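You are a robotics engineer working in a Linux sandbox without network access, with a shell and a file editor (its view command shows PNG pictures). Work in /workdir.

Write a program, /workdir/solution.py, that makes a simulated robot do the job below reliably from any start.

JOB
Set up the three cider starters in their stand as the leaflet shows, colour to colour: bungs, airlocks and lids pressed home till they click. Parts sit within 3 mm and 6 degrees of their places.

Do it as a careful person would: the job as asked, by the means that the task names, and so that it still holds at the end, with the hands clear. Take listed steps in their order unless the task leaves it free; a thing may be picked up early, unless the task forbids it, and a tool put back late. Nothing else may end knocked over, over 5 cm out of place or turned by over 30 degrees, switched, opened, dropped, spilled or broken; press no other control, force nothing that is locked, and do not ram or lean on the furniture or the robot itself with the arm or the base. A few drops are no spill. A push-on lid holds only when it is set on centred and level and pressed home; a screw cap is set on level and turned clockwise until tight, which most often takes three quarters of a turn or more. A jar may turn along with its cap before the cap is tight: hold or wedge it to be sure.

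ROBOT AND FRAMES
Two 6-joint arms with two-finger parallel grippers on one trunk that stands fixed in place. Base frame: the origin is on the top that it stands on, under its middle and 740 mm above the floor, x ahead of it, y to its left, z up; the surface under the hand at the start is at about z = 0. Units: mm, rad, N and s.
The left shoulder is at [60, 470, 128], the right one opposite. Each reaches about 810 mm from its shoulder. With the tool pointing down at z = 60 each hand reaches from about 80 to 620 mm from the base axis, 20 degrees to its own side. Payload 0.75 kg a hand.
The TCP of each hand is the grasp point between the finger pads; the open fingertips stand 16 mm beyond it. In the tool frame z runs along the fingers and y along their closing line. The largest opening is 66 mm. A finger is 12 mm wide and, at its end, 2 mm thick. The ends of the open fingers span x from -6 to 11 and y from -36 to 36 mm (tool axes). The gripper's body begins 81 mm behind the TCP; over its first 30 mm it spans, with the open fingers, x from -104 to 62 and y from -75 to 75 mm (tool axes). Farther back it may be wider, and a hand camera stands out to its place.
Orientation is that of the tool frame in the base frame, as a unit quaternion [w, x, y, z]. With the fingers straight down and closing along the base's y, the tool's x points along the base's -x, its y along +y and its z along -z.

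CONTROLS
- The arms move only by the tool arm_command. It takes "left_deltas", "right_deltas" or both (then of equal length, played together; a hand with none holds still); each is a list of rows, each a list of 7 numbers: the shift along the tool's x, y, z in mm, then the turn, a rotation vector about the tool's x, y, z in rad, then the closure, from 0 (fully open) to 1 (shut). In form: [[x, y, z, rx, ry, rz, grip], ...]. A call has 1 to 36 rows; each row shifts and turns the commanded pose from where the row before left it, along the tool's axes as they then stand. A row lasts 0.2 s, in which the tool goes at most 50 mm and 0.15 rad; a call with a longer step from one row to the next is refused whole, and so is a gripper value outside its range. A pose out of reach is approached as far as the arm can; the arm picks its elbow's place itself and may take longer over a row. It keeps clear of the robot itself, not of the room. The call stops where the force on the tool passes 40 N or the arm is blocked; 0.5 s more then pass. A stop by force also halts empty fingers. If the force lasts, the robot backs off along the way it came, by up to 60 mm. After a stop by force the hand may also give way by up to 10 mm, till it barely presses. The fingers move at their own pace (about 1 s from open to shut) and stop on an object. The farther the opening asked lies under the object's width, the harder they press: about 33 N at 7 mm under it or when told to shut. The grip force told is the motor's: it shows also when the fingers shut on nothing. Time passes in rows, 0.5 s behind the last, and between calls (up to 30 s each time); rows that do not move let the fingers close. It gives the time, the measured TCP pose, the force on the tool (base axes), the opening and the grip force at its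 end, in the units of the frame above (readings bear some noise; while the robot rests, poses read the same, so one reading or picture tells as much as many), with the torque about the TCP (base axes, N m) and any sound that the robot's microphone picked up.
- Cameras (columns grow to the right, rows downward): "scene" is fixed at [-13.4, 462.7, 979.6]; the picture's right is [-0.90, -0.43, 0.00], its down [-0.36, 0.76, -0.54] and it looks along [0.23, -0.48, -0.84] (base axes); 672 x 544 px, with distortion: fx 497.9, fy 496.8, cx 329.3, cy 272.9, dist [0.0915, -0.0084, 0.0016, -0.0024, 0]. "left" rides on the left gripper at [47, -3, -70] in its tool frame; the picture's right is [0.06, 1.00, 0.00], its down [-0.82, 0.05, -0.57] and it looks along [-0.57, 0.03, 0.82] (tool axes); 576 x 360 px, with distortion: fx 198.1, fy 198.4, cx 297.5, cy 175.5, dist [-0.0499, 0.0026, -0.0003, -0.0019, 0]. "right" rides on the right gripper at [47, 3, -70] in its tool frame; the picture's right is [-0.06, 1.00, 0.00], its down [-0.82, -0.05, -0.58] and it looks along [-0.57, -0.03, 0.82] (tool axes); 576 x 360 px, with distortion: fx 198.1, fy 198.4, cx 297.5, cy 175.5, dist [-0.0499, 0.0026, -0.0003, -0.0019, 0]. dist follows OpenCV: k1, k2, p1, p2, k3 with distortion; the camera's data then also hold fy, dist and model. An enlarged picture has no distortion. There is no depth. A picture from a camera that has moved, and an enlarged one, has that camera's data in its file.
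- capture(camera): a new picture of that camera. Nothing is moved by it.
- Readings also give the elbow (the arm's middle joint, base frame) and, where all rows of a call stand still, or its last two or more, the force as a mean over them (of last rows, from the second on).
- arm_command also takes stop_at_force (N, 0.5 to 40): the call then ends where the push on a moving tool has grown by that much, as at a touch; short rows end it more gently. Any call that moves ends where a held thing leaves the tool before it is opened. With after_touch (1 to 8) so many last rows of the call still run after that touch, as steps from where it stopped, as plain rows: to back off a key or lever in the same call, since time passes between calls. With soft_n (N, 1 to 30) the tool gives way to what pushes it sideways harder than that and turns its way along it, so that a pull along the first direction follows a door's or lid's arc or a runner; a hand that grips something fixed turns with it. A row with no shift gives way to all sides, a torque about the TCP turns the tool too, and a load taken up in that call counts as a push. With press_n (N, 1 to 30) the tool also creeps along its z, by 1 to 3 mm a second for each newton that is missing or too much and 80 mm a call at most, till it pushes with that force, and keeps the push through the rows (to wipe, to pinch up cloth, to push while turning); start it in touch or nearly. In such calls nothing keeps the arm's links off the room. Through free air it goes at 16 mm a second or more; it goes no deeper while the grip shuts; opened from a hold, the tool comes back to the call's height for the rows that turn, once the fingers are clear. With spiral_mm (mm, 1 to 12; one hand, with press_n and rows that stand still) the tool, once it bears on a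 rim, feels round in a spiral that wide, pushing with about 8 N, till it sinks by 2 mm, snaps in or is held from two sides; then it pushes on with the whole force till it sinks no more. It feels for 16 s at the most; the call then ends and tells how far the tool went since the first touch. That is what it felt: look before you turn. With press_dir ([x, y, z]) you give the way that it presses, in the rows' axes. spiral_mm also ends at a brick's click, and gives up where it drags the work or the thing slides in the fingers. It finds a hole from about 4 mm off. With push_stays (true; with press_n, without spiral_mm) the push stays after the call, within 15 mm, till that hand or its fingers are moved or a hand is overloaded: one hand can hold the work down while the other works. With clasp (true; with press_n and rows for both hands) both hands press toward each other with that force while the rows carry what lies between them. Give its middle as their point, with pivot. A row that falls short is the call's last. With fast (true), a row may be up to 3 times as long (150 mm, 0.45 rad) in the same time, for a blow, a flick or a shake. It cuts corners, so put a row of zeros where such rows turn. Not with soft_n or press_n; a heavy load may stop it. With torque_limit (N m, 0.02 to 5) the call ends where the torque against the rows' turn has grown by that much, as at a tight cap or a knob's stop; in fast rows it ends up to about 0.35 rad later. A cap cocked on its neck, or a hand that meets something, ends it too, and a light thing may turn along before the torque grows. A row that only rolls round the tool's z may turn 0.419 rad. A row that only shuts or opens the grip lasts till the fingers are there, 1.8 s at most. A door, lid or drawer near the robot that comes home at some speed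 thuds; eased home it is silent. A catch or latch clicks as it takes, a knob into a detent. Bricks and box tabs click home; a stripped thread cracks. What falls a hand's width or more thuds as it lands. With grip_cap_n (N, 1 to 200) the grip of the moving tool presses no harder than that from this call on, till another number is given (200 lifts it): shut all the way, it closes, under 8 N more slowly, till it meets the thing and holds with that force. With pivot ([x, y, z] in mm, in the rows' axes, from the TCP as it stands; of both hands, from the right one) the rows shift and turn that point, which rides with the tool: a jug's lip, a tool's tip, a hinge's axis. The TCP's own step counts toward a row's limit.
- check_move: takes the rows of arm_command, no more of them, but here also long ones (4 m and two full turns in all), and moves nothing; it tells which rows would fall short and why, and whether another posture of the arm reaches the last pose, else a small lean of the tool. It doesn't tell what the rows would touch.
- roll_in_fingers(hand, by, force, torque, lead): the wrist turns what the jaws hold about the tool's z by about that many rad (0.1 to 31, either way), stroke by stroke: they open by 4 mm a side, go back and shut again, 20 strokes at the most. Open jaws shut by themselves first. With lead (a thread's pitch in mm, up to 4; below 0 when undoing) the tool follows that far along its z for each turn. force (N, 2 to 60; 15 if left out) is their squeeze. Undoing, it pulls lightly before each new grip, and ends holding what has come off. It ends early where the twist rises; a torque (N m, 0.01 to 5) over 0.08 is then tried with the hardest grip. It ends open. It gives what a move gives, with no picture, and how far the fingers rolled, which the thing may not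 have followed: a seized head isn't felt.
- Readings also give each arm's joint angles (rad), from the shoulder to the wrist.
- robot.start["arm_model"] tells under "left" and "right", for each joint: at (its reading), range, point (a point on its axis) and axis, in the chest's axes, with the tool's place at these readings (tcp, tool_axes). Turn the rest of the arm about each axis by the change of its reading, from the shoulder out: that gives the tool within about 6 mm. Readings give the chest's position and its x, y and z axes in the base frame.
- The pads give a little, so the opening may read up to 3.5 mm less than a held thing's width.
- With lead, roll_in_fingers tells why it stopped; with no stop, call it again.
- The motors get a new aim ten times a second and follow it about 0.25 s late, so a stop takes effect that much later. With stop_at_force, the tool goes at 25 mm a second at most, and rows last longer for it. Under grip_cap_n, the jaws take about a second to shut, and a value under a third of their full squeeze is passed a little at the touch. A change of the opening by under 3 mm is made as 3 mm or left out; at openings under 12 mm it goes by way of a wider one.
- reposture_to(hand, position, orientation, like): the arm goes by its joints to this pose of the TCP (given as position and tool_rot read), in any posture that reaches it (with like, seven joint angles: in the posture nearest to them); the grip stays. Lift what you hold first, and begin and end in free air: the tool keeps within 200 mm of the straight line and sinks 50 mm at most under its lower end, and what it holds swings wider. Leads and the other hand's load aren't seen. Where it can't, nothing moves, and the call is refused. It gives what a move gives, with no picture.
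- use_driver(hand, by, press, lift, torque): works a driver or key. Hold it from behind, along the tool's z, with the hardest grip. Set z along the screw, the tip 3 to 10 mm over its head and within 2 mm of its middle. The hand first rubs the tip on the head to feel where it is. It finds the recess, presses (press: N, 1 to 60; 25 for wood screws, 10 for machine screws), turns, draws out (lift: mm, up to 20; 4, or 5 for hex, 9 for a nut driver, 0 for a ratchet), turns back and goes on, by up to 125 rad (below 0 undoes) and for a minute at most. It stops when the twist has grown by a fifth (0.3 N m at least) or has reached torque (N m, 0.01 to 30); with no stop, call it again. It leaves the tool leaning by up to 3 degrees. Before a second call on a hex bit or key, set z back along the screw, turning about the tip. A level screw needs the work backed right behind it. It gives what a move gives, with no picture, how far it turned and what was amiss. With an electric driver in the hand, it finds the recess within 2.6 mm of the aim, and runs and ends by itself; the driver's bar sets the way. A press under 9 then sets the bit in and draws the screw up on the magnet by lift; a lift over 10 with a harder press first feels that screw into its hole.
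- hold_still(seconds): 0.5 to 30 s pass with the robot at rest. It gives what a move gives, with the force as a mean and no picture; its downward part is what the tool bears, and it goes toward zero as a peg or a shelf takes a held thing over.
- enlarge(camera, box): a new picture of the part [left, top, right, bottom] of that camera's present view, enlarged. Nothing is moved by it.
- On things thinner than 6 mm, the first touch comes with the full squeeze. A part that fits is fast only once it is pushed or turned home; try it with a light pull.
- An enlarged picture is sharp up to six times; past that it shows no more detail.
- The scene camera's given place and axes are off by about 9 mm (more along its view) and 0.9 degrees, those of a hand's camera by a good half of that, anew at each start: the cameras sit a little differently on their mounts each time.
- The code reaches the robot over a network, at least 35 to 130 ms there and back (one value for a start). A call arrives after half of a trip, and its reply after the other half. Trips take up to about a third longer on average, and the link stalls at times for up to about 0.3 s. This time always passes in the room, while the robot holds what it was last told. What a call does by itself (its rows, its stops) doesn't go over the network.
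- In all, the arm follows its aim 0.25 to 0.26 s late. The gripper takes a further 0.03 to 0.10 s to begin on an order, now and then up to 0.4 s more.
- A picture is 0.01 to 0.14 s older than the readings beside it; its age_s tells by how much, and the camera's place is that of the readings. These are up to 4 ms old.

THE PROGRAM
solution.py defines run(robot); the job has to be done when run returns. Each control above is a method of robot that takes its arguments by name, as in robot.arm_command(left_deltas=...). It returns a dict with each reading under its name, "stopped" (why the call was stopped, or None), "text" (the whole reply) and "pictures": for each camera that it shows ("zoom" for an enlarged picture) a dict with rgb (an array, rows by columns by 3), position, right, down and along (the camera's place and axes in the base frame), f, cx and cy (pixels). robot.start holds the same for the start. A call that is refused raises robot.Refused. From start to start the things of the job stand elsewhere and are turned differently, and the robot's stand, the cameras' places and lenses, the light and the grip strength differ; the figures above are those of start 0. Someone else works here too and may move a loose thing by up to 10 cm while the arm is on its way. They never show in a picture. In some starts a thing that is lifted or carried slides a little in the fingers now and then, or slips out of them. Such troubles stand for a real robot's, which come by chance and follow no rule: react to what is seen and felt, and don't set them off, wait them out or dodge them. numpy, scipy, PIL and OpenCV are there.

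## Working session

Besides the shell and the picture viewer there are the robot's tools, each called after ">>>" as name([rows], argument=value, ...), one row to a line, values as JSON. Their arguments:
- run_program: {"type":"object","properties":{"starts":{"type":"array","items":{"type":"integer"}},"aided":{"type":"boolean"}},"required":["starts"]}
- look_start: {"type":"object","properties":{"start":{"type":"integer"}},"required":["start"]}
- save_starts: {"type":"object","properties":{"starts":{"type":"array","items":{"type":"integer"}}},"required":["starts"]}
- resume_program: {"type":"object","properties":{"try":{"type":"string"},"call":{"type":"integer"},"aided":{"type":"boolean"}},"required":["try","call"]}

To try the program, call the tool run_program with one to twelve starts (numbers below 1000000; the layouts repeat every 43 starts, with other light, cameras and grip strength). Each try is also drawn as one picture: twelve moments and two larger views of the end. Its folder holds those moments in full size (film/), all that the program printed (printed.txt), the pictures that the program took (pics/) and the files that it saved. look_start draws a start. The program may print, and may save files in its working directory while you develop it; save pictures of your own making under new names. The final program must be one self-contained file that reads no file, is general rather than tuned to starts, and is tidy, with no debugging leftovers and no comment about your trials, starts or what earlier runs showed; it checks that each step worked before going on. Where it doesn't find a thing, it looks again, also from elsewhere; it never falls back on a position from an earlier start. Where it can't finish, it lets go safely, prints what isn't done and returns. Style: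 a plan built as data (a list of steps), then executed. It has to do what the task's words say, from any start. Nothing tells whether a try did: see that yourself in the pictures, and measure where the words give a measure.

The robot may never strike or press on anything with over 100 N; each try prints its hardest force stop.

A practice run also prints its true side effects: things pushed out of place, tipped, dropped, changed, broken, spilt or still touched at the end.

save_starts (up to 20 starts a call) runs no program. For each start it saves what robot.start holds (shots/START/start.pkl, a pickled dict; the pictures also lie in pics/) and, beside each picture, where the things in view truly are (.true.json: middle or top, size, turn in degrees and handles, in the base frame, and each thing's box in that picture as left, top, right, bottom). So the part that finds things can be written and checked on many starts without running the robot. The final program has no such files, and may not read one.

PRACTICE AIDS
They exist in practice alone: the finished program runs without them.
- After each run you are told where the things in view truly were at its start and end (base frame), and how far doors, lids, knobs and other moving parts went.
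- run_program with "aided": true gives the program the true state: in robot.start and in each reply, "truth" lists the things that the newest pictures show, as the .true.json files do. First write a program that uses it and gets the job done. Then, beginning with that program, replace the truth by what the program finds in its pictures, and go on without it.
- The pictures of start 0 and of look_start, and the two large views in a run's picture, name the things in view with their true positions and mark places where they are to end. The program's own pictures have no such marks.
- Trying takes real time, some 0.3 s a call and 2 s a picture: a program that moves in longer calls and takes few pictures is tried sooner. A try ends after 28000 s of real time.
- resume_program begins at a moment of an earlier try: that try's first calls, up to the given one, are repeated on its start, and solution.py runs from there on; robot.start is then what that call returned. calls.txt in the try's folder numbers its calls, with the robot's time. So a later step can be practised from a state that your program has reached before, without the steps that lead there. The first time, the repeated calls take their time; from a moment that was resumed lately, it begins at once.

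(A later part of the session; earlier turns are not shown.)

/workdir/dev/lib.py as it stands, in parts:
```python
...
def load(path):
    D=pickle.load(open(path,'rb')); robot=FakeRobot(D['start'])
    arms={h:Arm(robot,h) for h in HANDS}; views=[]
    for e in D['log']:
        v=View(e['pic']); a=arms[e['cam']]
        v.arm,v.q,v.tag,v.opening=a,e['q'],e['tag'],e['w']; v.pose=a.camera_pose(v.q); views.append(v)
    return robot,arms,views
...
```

View /tmp/m.png

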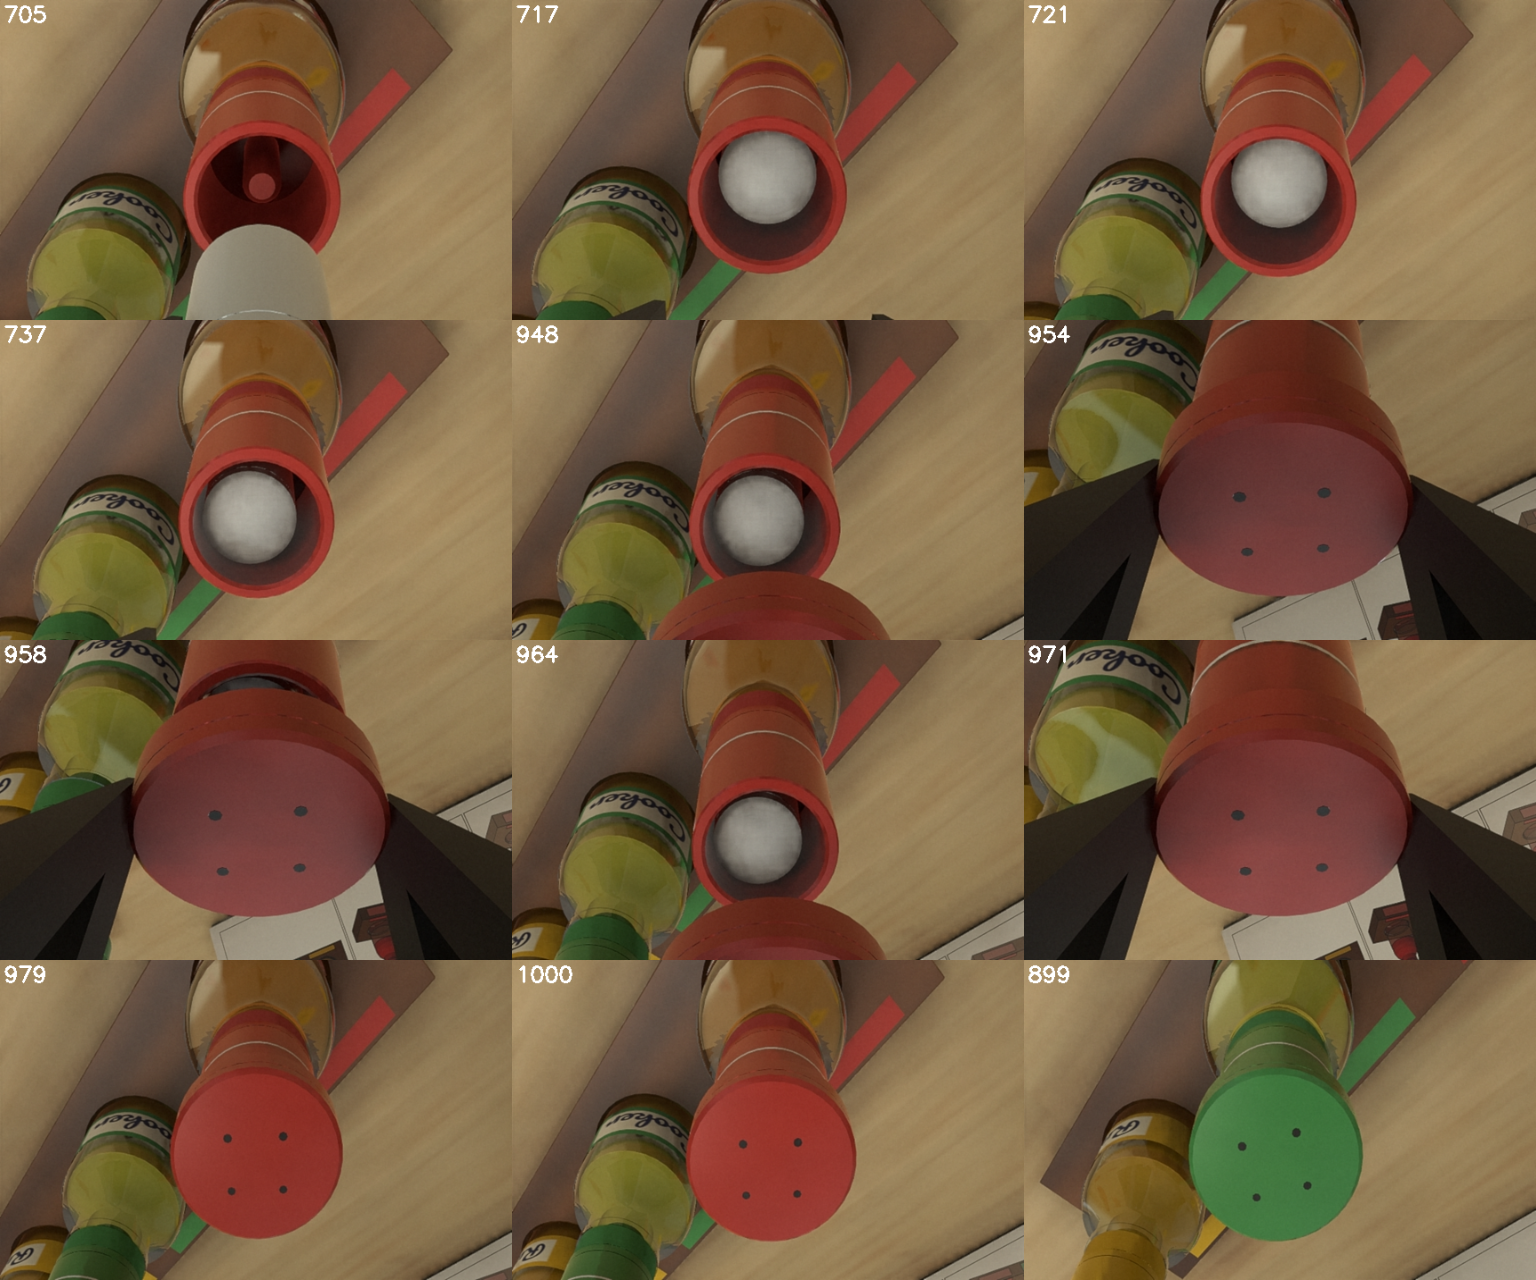

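```bash
cd /workdir && python3 - <<'E'
import glob,json,numpy as np
run='runs/045_start324'
L=[l.split() for l in open(run+'/calls.txt')]
pics={int(f.split('/')[-1].split('_')[0]):f for f in glob.glob(run+'/pics/*.json')}
seq=[];prev=0
for n,t,_,name in L:
    n=int(n);t=float(t)
    if name=='arm_command': seq.append(round(t-prev,1))
    else:
        if len(seq)>=12:
            f=pics.get(n+1) or pics.get(n)
            d=json.load(open(f)); print(n,t,len(seq),np.round(d['position']),seq)
        seq=[]
    prev=t
E
grep -n "PRESSES" -A12 src/80_plan.py | head -60
```

```text
106 154.9 14 [248.  95. 241.] [2.1, 0.7, 1.0, 0.7, 0.9, 0.8, 1.0, 0.7, 0.8, 0.8, 0.8, 1.5, 1.4, 0.8]
140 182.7 12 [214. 153. 231.] [0.9, 0.9, 0.8, 0.8, 0.9, 0.7, 0.8, 0.8, 0.8, 0.9, 1.4, 0.8]
179 237.5 17 [438. -70. 192.] [1.2, 1.0, 0.9, 1.0, 0.7, 0.8, 0.8, 0.7, 0.8, 0.8, 0.9, 1.4, 0.7, 1.2, 5.1, 3.7, 0.7]
56:PRESSES = {
57-    "bung": grips(STEEP, 0, 18, 0, height=13, depth=16, lowest=13),
58-    "airlock": grips(STEEP, 33.6, 50, 200, height=22, depth=5, lowest=-12),
59-    "lid": grips(STEEP, 0, 20, 0, height=5.5, depth=16, lowest=5.5),
60-}
61-SHUT = 0.5         # the opening at which the fingers all but touch
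62-CUP_DEPTH = 8      # from a cup's rim down to the top of its bell
63-RELAY_COST = 2.5
64-
65-
66-@dataclass
67-class Way:
68-    """A way to hold a part at a pose: the hand's pose in the part's frame, and the joint readings above it."""
--
199:    options = PRESSES.get(thing.kind, GRIPS[thing.kind])
200:    pose = thing.pose if thing.kind in PRESSES else world.goal(thing.kind, thing.starter)
201-    return cheapest(starter_ways(world, thing, pose, options), "no way to get at the %s" % thing)
202-
203-
204-def plan_stroke(world, bell):
205-    """The best way for the shut fingers to come down on the outer side of a bell in its cup.
206-
207-    Drawn by its middle, the bell would only rock.  The fingers come and go open, so as not to hide it."""
208-    turns = np.vstack([hand_pose(SPINS, np.radians(lean)) @ rot(roll * Z)
209-                       for lean in span(-20, 36, 8) for roll in (0, np.pi / 2, -np.pi / 2)])
210-    tips, behind = (finger_balls(0)[k::9, :3] @ np.swapaxes(turns, 1, 2) for k in (0, 1))
211-    heights = tips[..., 2:] - tips[..., 2:].min(1, keepdims=True)
212-    shifts = 8 * unit(bell.offset) - np.average(tips, 1, np.repeat(heights < 0.05, 3, 2))Traceback (most recent call last):
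  File "<stdin>", line 12, in <module>
TypeError: expected str, bytes or os.PathLike object, not NoneType
```

```bash
cd /workdir && cat src/80_plan.py; cat src/60_room.py
```

```text
# ---------------------------------------------------------------- planning

@dataclass
class Grip:
    """How the fingers meet a part."""
    hands: np.ndarray      # the hand's poses in the part's frame, one for each of SPINS
    lean: float            # degrees between the fingers and the part's axis
    cost: float            # of working at a starter with this lean
    width: float           # of the part between the fingers
    opening: float         # of the fingers as they come and go
    squeeze: float         # with none, the fingertips rest on the part's top
    margin: float = 2.5    # the least room between the hand and other things


def grips(leans, width, opening, squeeze, height, depth, lowest=-np.inf, roll=0):
    """A grip for each lean.  The fingers meet the part at `height` along its axis, `depth` beyond the TCP;
    their tips stay above the height `lowest`."""
    found = []
    for lean, cost in leans.items():
        turn = hand_pose(SPINS, np.radians(lean)) @ rot(roll * Z)
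        touch = (2.5 + (0 if squeeze else 5) * np.sign(lean)) * X + depth * Z
        poses = frame(height * Z - turn @ touch, turn)
        tips = place(poses, np.array([[-2.3, 0, 16], [7.7, 0, 16]]))[..., 2].min()
        found.append(Grip(nudge(poses, max(lowest - tips, 0) * Z), lean, cost, width, opening, squeeze))
    return found


SPINS = np.radians(span(0, 345, 15))
UPRIGHT = {12: 0, 0: 0.2, 25: 0.6, -12: 0.8, -25: 2, 38: np.inf}
STEEP = {12: 0, 0: 0.2, 25: 0.3, -12: 0.8, 38: 1, -25: 1.5, 50: 3, 60: 5}
SIDEWAYS = {55: 0, 65: 0.3, 78: 0.8, 90: 1.5, 30: 0, 12: 0} | dict.fromkeys((105, 120, -60, -75, -90, -105, -120), 20)
TURNING = dict.fromkeys((45, -45, 90, -90, 135, -135, 180), np.inf)
GRIPS = {
    "bottle": grips(UPRIGHT, 34, 52, 200, height=57, depth=3, lowest=41),
    "bung": grips(STEEP, 33, 49, 10, height=7, depth=9, lowest=1),
    "airlock": grips(SIDEWAYS, 33.6, 50, 200, height=2, depth=5, lowest=-12),
    "bell": grips(STEEP, 22, 38, 10, height=13, depth=11, lowest=7),
    "lid": grips(STEEP, 41, 57, 10, height=1, depth=11, lowest=-3.3),
}
# For a part that has fallen over and has to be turned on the table first.
TURNS = {
    "bottle": grips(TURNING | {55: np.inf}, 56, 66, 200, height=0, depth=7),
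    "bung": grips(TURNING, 33, 49, 10, height=6, depth=9),
    "airlock": grips(TURNING, 33.6, 50, 200, height=10, depth=5),
    "bell": grips(TURNING, 22, 38, 10, height=0, depth=9),
    "lid": grips(TURNING, 41, 57, 10, height=0, depth=11),
}
# By or near its ends, for a part that lies close beside something else.
ENDS = {
    "bottle": [grip for z in (-45, -25, 12) for grip in grips(TURNING | {65: np.inf}, 56, 66, 200, height=z, depth=9)],
    "airlock": grips({90: np.inf, -90: np.inf}, 46, 60, 12, height=10, depth=24, roll=np.pi / 2),
    "bell": grips({90: np.inf, -90: np.inf}, 34, 46, 10, height=0, depth=8, roll=np.pi / 2),
}
PRESSES = {
    "bung": grips(STEEP, 0, 18, 0, height=13, depth=16, lowest=13),
    "airlock": grips(STEEP, 33.6, 50, 200, height=22, depth=5, lowest=-12),
    "lid": grips(STEEP, 0, 20, 0, height=5.5, depth=16, lowest=5.5),
}
SHUT = 0.5         # the opening at which the fingers all but touch
CUP_DEPTH = 8      # from a cup's rim down to the top of its bell
RELAY_COST = 2.5


@dataclass
class Way:
    """A way to hold a part at a pose: the hand's pose in the part's frame, and the joint readings above it."""
    cost: float
    arm: Arm
    grip: Grip
    pose: np.ndarray
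    hand: np.ndarray
    above: np.ndarray

    def plus(self, cost):
        return replace(self, cost=self.cost + cost)


def arm_ways(world, arm, thing, pose, options):
    """For each of these grips, the best way to hold a thing at a pose; its cost is infinite if there is none."""
    opening = max(grip.opening for grip in options)
    poses = pose @ np.array([grip.hands for grip in options])
    lowest = place(poses, finger_balls(opening)[:, :3])[..., 2].min(-1)
    poses = np.repeat(nudge(poses, np.clip(2 - lowest, 0, 5)[..., None] * Z)[:, :, None], 2, 2)
    slant = abs(poses[..., 2, 1]) * (options[0].squeeze > 0)
    q, above = both = np.stack([arm.joints(nudge(poses, z * Z), np.array([False, True])) for z in (0, HOVER)])
    room, wrist = arm.chain.room(both).min(0), np.nan_to_num(abs(both[..., 4]).min(0))
    good = (room > 0.07) & (wrist > 0.25) & (np.nan_to_num(abs(q - above)).max(-1) < 0.7)
    good &= (slant < 0.45) & (origin(poses)[..., 2] > 150 * poses[..., 2, 2])
    cost = np.full(room.shape, np.inf)
    if good.any():
        descent = np.linspace(q[good], above[good], 3)
        clear = world.clearance(arm, descent, opening, [thing]).min(0)
        allowed = guard_room(arm, descent, opening).min(0)
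        cost[good] = (np.where(clear > options[0].margin, (np.maximum(8 - clear, 0) / 3) ** 2 - clear / 100, np.inf)
                      + np.where(allowed > -3, (np.maximum(14 - allowed, 0) / 4) ** 2, np.inf)
                      + (np.maximum(0.35 - room[good], 0) / 0.2) ** 2 + (np.maximum(0.7 - wrist[good], 0) / 0.4) ** 2
                      + (np.maximum(0.95 - above[good][:, 2], 0) / 0.3) ** 2
                      + abs(q[good]) @ [0, 0, 0, 0.3, 0, 0.1] + 0.3 * (q[good][:, 4] < 0)
                      + 6 * slant[good] + 0.5 * arm.give(q[good]) + world.misgivings(arm, above[good]))
    best = [(k, *np.unravel_index(np.argmin(row), row.shape)) for k, row in enumerate(cost)]
    return [Way(cost[at], arm, options[at[0]], pose, inverse(pose) @ poses[at], above[at]) for at in best]


def ways(world, thing, pose, options, arms=None):
    return [way for arm in arms or world.arms for way in arm_ways(world, arm, thing, pose, options)]


def starter_ways(world, thing, pose, options, arms=None):
    return [way.plus(way.grip.cost) for way in ways(world, thing, pose, options, arms)]


def costs(options):
    return np.array([way.cost for way in options])


def cheapest(options, trouble):
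    way = min(options, key=lambda way: way.cost, default=None)
    if way is None or way.cost == np.inf:
        raise Trouble(trouble)
    return way


def grips_for(thing):
    return GRIPS[thing.kind] + (TURNS[thing.kind] if thing.fell else [])


def spare_grips(thing):
    """Sets of grips for a part that lies too close to something else: narrower, by its ends, or just brushing past."""
    narrow = [replace(grip, opening=grip.width + 8) for grip in grips_for(thing)]
    for options in filter(None, (narrow, ENDS.get(thing.kind))):
        yield options
        yield [replace(grip, opening=grip.width + 5, hands=grip.hands @ frame(-3 * Z), margin=-1.5) for grip in options]


def free_poses(world, thing):
    """Poses on the free table that suit one arm or both: in a part's usual rest, and in others after a fall."""
    spots = grid(span(-20, 600, 20), span(-600, 600, 20), [10])
    size = 65 if thing.kind == "bottle" and thing.fell else 35
    room = world.room_for(spots[:, None] + np.multiply.outer([0, 100], Z), np.array([size, 50]), [thing])
    left, right = (((norm((spots - arm.chain.shoulder)[:, :2]) - 370) / 100) ** 2 for arm in world.arms)
    cramped = np.where(room < 12, np.inf, -np.minimum(room, 30) / 15)
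    rests = rest_poses(RESTS[thing.kind][:3 if thing.fell else 1], 6)
    for reach in [left + right] * 6 + [2 * left, 2 * right] * 4:
        k = np.argmin(reach + cramped)
        if cramped[k] < np.inf:
            yield from (nudge(pose, spots[k] * [1, 1, 0]) for pose in rests)
        cramped[norm(spots - spots[k]) < 70] = np.inf


def relays(world, thing, last):
    """Where a part could be put down on its way.  `last` is the cost of each arm and grip at the way's end.

    Gives the poses, the cost of each arm and grip at each pose, and the cost of going on from each."""
    with world.imagine(thing.kind, COLOURS):
        poses = list(free_poses(world, thing))
        table = np.reshape([costs(ways(world, thing, pose, grips_for(thing))) for pose in poses], (-1, len(last)))
    ends = last
    for _ in range(3):
        onward = RELAY_COST + (table + ends).min(1)
        ends = np.minimum(last, (table + onward[:, None]).min(0, initial=np.inf))
    return poses, table, onward


def plan_pick(world, thing, goal, direct):
    """The best way to pick a part up, so as to take it to its goal directly or by way of the table."""
    picks = ways(world, thing, thing.pose, grips_for(thing))
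    if costs(picks).min() == np.inf:
        picks = [way for options in spare_grips(thing) for way in ways(world, thing, thing.pose, options)]
        return cheapest(picks, "no way to get at the %s" % thing)
    last = costs(starter_ways(world, thing, goal, grips_for(thing)))
    rest = last if direct else last + np.inf
    if (costs(picks) + rest).min() > costs(picks).min() + last.min() + RELAY_COST + 1:
        _, table, onward = relays(world, thing, last)
        rest = np.minimum(rest, (table + onward[:, None]).min(0, initial=np.inf))
    return cheapest([way.plus(cost) for way, cost in zip(picks, rest)], "no way to move the %s" % thing)


def plan_put(world, arm, goal, direct):
    """The best way to put the held part down: at its goal, or on the table on its way there (no goal: anywhere)."""
    thing = arm.held
    held = [replace(arm.grip, hands=frame(rotation=rot(SPINS[:, None] * Z)) @ inverse(arm.in_hand))]
    options = starter_ways(world, thing, goal, held, [arm]) if direct else []
    last = np.zeros(2 * len(grips_for(thing)))
    if goal is not None:
        last = costs(starter_ways(world, thing, goal, grips_for(thing)))
    if costs(options).min(initial=np.inf) > last.min() + RELAY_COST + 1:
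        poses, _, onward = relays(world, thing, last)
        with world.imagine(thing.kind, COLOURS):
            for k in np.argsort(onward):
                if onward[k] < costs(options).min(initial=np.inf):
                    options += [way.plus(onward[k]) for way in arm_ways(world, arm, thing, poses[k], held)]
    return cheapest(options, "no way to put the %s down" % thing)


def plan_press(world, thing):
    """The best way to press a part in its starter, or just to look at it there."""
    options = PRESSES.get(thing.kind, GRIPS[thing.kind])
    pose = thing.pose if thing.kind in PRESSES else world.goal(thing.kind, thing.starter)
    return cheapest(starter_ways(world, thing, pose, options), "no way to get at the %s" % thing)


def plan_stroke(world, bell):
    """The best way for the shut fingers to come down on the outer side of a bell in its cup.

    Drawn by its middle, the bell would only rock.  The fingers come and go open, so as not to hide it."""
    turns = np.vstack([hand_pose(SPINS, np.radians(lean)) @ rot(roll * Z)
                       for lean in span(-20, 36, 8) for roll in (0, np.pi / 2, -np.pi / 2)])
    tips, behind = (finger_balls(0)[k::9, :3] @ np.swapaxes(turns, 1, 2) for k in (0, 1))
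    heights = tips[..., 2:] - tips[..., 2:].min(1, keepdims=True)
    shifts = 8 * unit(bell.offset) - np.average(tips, 1, np.repeat(heights < 0.05, 3, 2))
    at_rim = tips + (behind - tips) * (CUP_DEPTH - heights) / (behind - tips)[..., 2:]
    inside = norm((np.hstack([tips, at_rim]) + shifts[:, None])[..., :2]).max(1) < 13.5
    grip = Grip(frame(shifts + 17 * Z, turns)[inside], lean=0, cost=0, width=0, opening=SHUT, squeeze=0, margin=5)
    over_rim = nudge(bell.pose, (CUP_DEPTH + 6) * Z)
    way = cheapest(ways(world, bell, over_rim, [grip]), "no way to get at the %s" % bell)
    return replace(way, grip=replace(grip, opening=30))


def plan_order(world, kind):
    """The order of the starters in which no part stands in the way of a later one."""

    @cache
    def cost(colour, before):
        with world.imagine(kind, before):
            return costs(starter_ways(world, None, world.goal(kind, colour), GRIPS[kind])).min(initial=100)

    return min(permutations(COLOURS), key=lambda order: sum(cost(c, frozenset(order[:k])) for k, c in enumerate(order)))


def hemmed_in(world, thing):
    """Whether a part will be hard to get at once the starters have grown."""
    now = costs(ways(world, thing, thing.pose, grips_for(thing))).min(initial=100)
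    with world.imagine(thing.kind, COLOURS):
        return costs(ways(world, thing, thing.pose, grips_for(thing))).min() > now + RELAY_COST


def lookout(world, arm, view, points, enough, stride):
    """The way to a place nearby from which the points are seen past the hand's load, unless this view shows enough."""
    shifts = np.r_[[0 * X], grid(stride * span(-3, 3, 1), stride * span(-3, 3, 1), [20])]
    seen = view.sees(view.project(points - shifts[:, None])).mean(1)
    if seen[0] < enough:
        for shift in shifts[np.argsort(0.06 * norm(shifts) / stride - seen)[:20]]:
            q = arm.joints(nudge(arm.pose, shift), arm.q[4] < 0)
            if arm.chain.room(q) > 0.07 and world.travel_room(arm, q[None])[0] > 18:
                return route(world, arm, q)
    return []


def route(world, arm, goal):
    """Joint waypoints to a goal that keep clear of everything, and keep a bottle upright."""
    ends = np.array([arm.q, goal])
    lifted = [arm.joints(nudge(arm.true_pose(q), z * Z), q[4] < 0) for q in ends for z in (30, 70, 120, 180)]
    mixed = np.linspace(*ends, 100) + world.random.normal(size=(100, 6)) * [0.25, 0.3, 0.3, 0.1, 0.3, 0.3]
    spots = np.linspace(*origin(arm.true_pose(ends)), 240)
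    spots += world.random.uniform([-120, -120, 0], [80, 120, 150], (240, 3))
    yaws = rot(world.random.uniform(-np.pi, np.pi, (240, 1)) * Z)
    level = arm.joints(frame(spots, yaws @ arm.pose[:3, :3]), arm.q[4] < 0)
    nodes = np.vstack([ends, lifted, world.station(arm, *world.PARK), mixed, level])
    nodes = nodes[(arm.chain.room(nodes) > 0.05) | (np.arange(len(nodes)) < 2)]
    room = world.travel_room(arm, nodes)
    nodes, room = (v[(room > 15) | (np.arange(len(room)) < 2)] for v in (nodes, room))
    lengths = norm((nodes[:, None] - nodes) * [2, 2, 2, 0.7, 1, 0.4]) + 0.3
    checked = set()
    for _ in range(600 if room[1] > 0 else 0):
        _, previous = dijkstra(lengths, indices=0, return_predecessors=True)
        if previous[1] < 0:
            break
        way = [1]
        while way[0]:
            way.insert(0, previous[way[0]])
        for a, b in zip(way, way[1:]):
            if (a, b) not in checked:
                path = np.linspace(nodes[a], nodes[b], int(lengths[a, b] * 14) + 3)
                run = np.r_[0, np.cumsum(norm(np.diff(origin(arm.chain.pose(path)), axis=0)))]
                needed = np.minimum(np.minimum(room[a] + 0.1 * run, room[b] + 0.1 * (run[-1] - run)), 22) - 2
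                if (world.travel_room(arm, path) < needed).any():
                    lengths[a, b] = lengths[b, a] = np.inf
                    break
                checked.add((a, b))
        else:
            return nodes[way[1:]]
    raise Trouble("no clear way for the %s arm" % arm.name)


# --------------------------------------------------------------- clearance

def balls(points, radius):
    return np.c_[points, np.full(len(points), radius)]


def finger_balls(opening):
    z = np.array([16, 9, 1, -9, -20, -33, -47, -61, -75])
    back, front, thick = (np.interp(-z, [-16, 20, 60], v) for v in ([-2.3, -15.2, -20], [7.7, 15, 20], [1.5, 17.6, 32]))
    ridges = (back, 0 * z), (front, 0 * z), (back, thick / 3), (front, thick), ((back + front) / 2, thick)
    points = np.vstack([np.c_[x, y + opening / 2, z] for x, y in ridges])
    return balls(np.r_[points, points * [1, -1, 1]], 0)


# The hand's body and camera, and the forearm and upper arm by their share of the link: balls with a margin.
HAND_BALLS = np.vstack([
    balls(grid([-17, 17], span(-66, 66, 22), [-94]), 17),
    balls(grid([48], [-9, 9], [-70, -90]), 19),
    balls(grid([-82, -55], [-12, 12], [-113, -130]), 26),
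    balls(grid([-91], [-9, 9], [-95]), 19),
    balls(grid([-15, 15], [-15, 15], [-115, -140]), 30),
    balls(grid([0], [0], [-170, -200]), 40),
])
# Solids of each kind: (half sizes of a box, or radius and half height of a cylinder; height of the middle).
SOLIDS = {
    "stand": [((150, 48, 16), 0)], "lost stand": [((250, 150, 16), 0)], "holder": [((85, 22, 13), 0)],
    "bottle": [((28, 44), -17), ((23, 4), 31), ((17, 13), 48)],
    "bung": [((16.5, 7), 6), ((11.7, 6), -7)], "airlock": [((17, 23), 10), ((4, 10), -23)],
    "bell": [((11, 17), 0)], "lid": [((20.5, 5.5), 0)],
    "mast": [((56, 40), 40), ((38, 600), 600)], "base": [((112, 10), 10), ((76, 50), 50), ((90, 45), 140)],
    "leaflet": [((3, 212, 145), 143)], "prop": [((60, 212, 60), 60)],
}


def surface(kind):
    """Points on a part's surface, in its own frame."""
    profile = [(radius, z + h) for (radius, half), z in SOLIDS[kind]
               for h in np.linspace(-half, half, 2 + int(half / 15))]
    return rings(*profile)[::4]


def bodies(kind):
    """The outlines of a thing's solids."""
    return [Edge(z * Z + (grid(*np.outer(size, [-1, 1])) if len(size) == 3 else rings((size[0], -size[1]), size)))
            for size, z in SOLIDS[kind]]


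def distance(kind, pose, points):
    """The distance of points from a thing's surface; below zero inside."""
    local, least = (points - origin(pose)) @ pose[:3, :3], np.inf
    for size, z in SOLIDS[kind]:
        flat = abs(local - z * Z)
        over = (flat if len(size) == 3 else np.stack([norm(flat[..., :2]), flat[..., 2]], -1)) - size
        least = np.minimum(least, norm(np.maximum(over, 0)) + np.minimum(over.max(-1), 0))
    return least


def arm_balls(arm, q, opening, errors=None):
    """Balls (x, y, z, radius) that cover an arm at the joint readings q."""
    pose = arm.true_pose(q, errors)
    elbow, wrist = np.moveaxis(arm.chain.links(q)[2][..., 2:4, None, :], -3, 0)
    share = np.linspace(0, 1, 7)[:, None]
    hand = np.vstack([finger_balls(opening), HAND_BALLS])
    points = np.concatenate([place(pose, hand[:, :3]), elbow + share * (wrist - elbow)], -2)
    return points, np.r_[hand[:, 3], [50] * len(share)]


# The robot refuses to let these balls meet: those of an arm's base, and those of a finger and its rail.
BASE_GUARD = balls(np.array([[37, 26, 58], [37, -26, 58], [-22, 42, 58], [-22, -42, 58]]), 62)
HAND_GUARD = np.array([[3, 0, 7, 21], [-7, 11, -24, 23], [-20, 22, -43, 16], [19, 20, -39, 17], [-4, 62, -96, 35]])


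def guard_room(arm, q, opening):
    """How much nearer to its base and to the mast the robot lets an arm come.  It goes by the bare readings."""
    side = HAND_GUARD[:, :3] + np.outer([1, 1, 1, 1, 0], Y) * opening / 2
    hand = place(arm.chain.pose(q), np.r_[side, side * [1, -1, 1]]) - arm.chain.shoulder * [1, 1, 0]
    base = (norm(hand[..., None, :] - BASE_GUARD[:, :3]) - BASE_GUARD[:, 3]).min(-1) - np.tile(HAND_GUARD[:, 3], 2)
    points, radii = arm_balls(arm, q, opening, 0 * arm.errors)
    return np.minimum(base.min(-1), (distance("mast", frame(), points) - radii).min(-1))
```

```bash
cd /workdir && cat > dev/seq.py <<'E'
import glob,json,sys,numpy as np
run='/workdir/runs/'+sys.argv[1]; least=int(sys.argv[2]) if len(sys.argv)>2 else 15
L=[l.split() for l in open(run+'/calls.txt')]
pics=sorted((int(f.split('/')[-1].split('_')[0]),f) for f in glob.glob(run+'/pics/*.json') if not f.split('/')[-1].startswith('000'))
seq=[];prev=0;k=0
for n,t,_,name in L:
    n=int(n);t=float(t)
    if name=='arm_command': seq.append(round(t-prev,1))
    else:
        f=pics[k]; k+=1
        if len(seq)>=least:
            d=json.load(open(f[1])); print(n,'pic',f[0],t,len(seq),np.round(d['position']),' '.join(map(str,seq)))
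        seq=[]
    prev=t
E
python3 dev/seq.py 045_start324 14
```

```text
106 pic 124 154.9 14 [340.  36. 232.] 2.1 0.7 1.0 0.7 0.9 0.8 1.0 0.7 0.8 0.8 0.8 1.5 1.4 0.8
179 pic 204 237.5 17 [151. 138. 235.] 1.2 1.0 0.9 1.0 0.7 0.8 0.8 0.7 0.8 0.8 0.9 1.4 0.7 1.2 5.1 3.7 0.7
267 pic 298 334.3 17 [344. -73. 255.] 1.3 0.9 0.8 0.8 0.7 0.8 0.8 0.8 0.8 0.7 0.8 0.8 1.0 1.1 1.0 1.4 0.7
333 pic 368 395.9 23 [352. 119. 279.] 1.2 0.8 0.8 0.7 0.8 0.8 0.7 0.8 0.8 0.8 0.7 0.8 0.8 0.8 0.9 1.0 2.6 0.9 0.8 1.2 0.9 1.4 0.8
394 pic 431 448.1 20 [340. 204. 276.] 1.2 1.0 0.7 0.8 0.8 0.9 0.7 0.8 0.8 0.9 0.7 0.8 0.8 0.7 1.0 1.0 1.1 1.0 1.4 0.8
438 pic 477 509.2 14 [296. -51. 210.] 0.9 0.7 1.0 1.0 0.8 0.8 1.0 1.0 1.1 1.0 1.2 1.1 1.8 0.8
667 pic 714 775.2 15 [333. 205. 340.] 1.2 0.9 0.8 0.8 0.7 0.8 0.8 0.8 0.7 0.8 0.7 0.8 1.0 1.5 0.8
688 pic 735 794.0 16 [345. 199. 335.] 1.2 1.4 0.9 0.8 0.8 0.8 0.7 0.8 0.8 0.9 0.8 1.1 1.0 1.4 0.8 1.1
743 pic 792 848.9 18 [341. -74. 308.] 1.4 1.0 0.8 0.7 0.8 0.8 0.7 0.8 0.8 0.9 1.0 1.0 2.2 0.7 1.2 1.0 1.3 0.8
800 pic 850 907.2 19 [349. 121. 326.] 1.4 1.0 0.7 0.8 0.8 0.7 0.8 0.8 0.8 0.8 0.8 0.8 0.9 2.4 0.8 1.1 1.0 1.4 0.7
856 pic 907 962.9 19 [341. 204. 324.] 1.2 1.0 0.9 0.8 0.7 0.8 0.8 0.7 0.9 0.8 0.8 0.7 1.3 0.9 0.8 1.2 0.9 1.4 0.8
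```

```bash
cd /workdir; cmp solution.py old/solution_045.py
```

```text
(no output)
```

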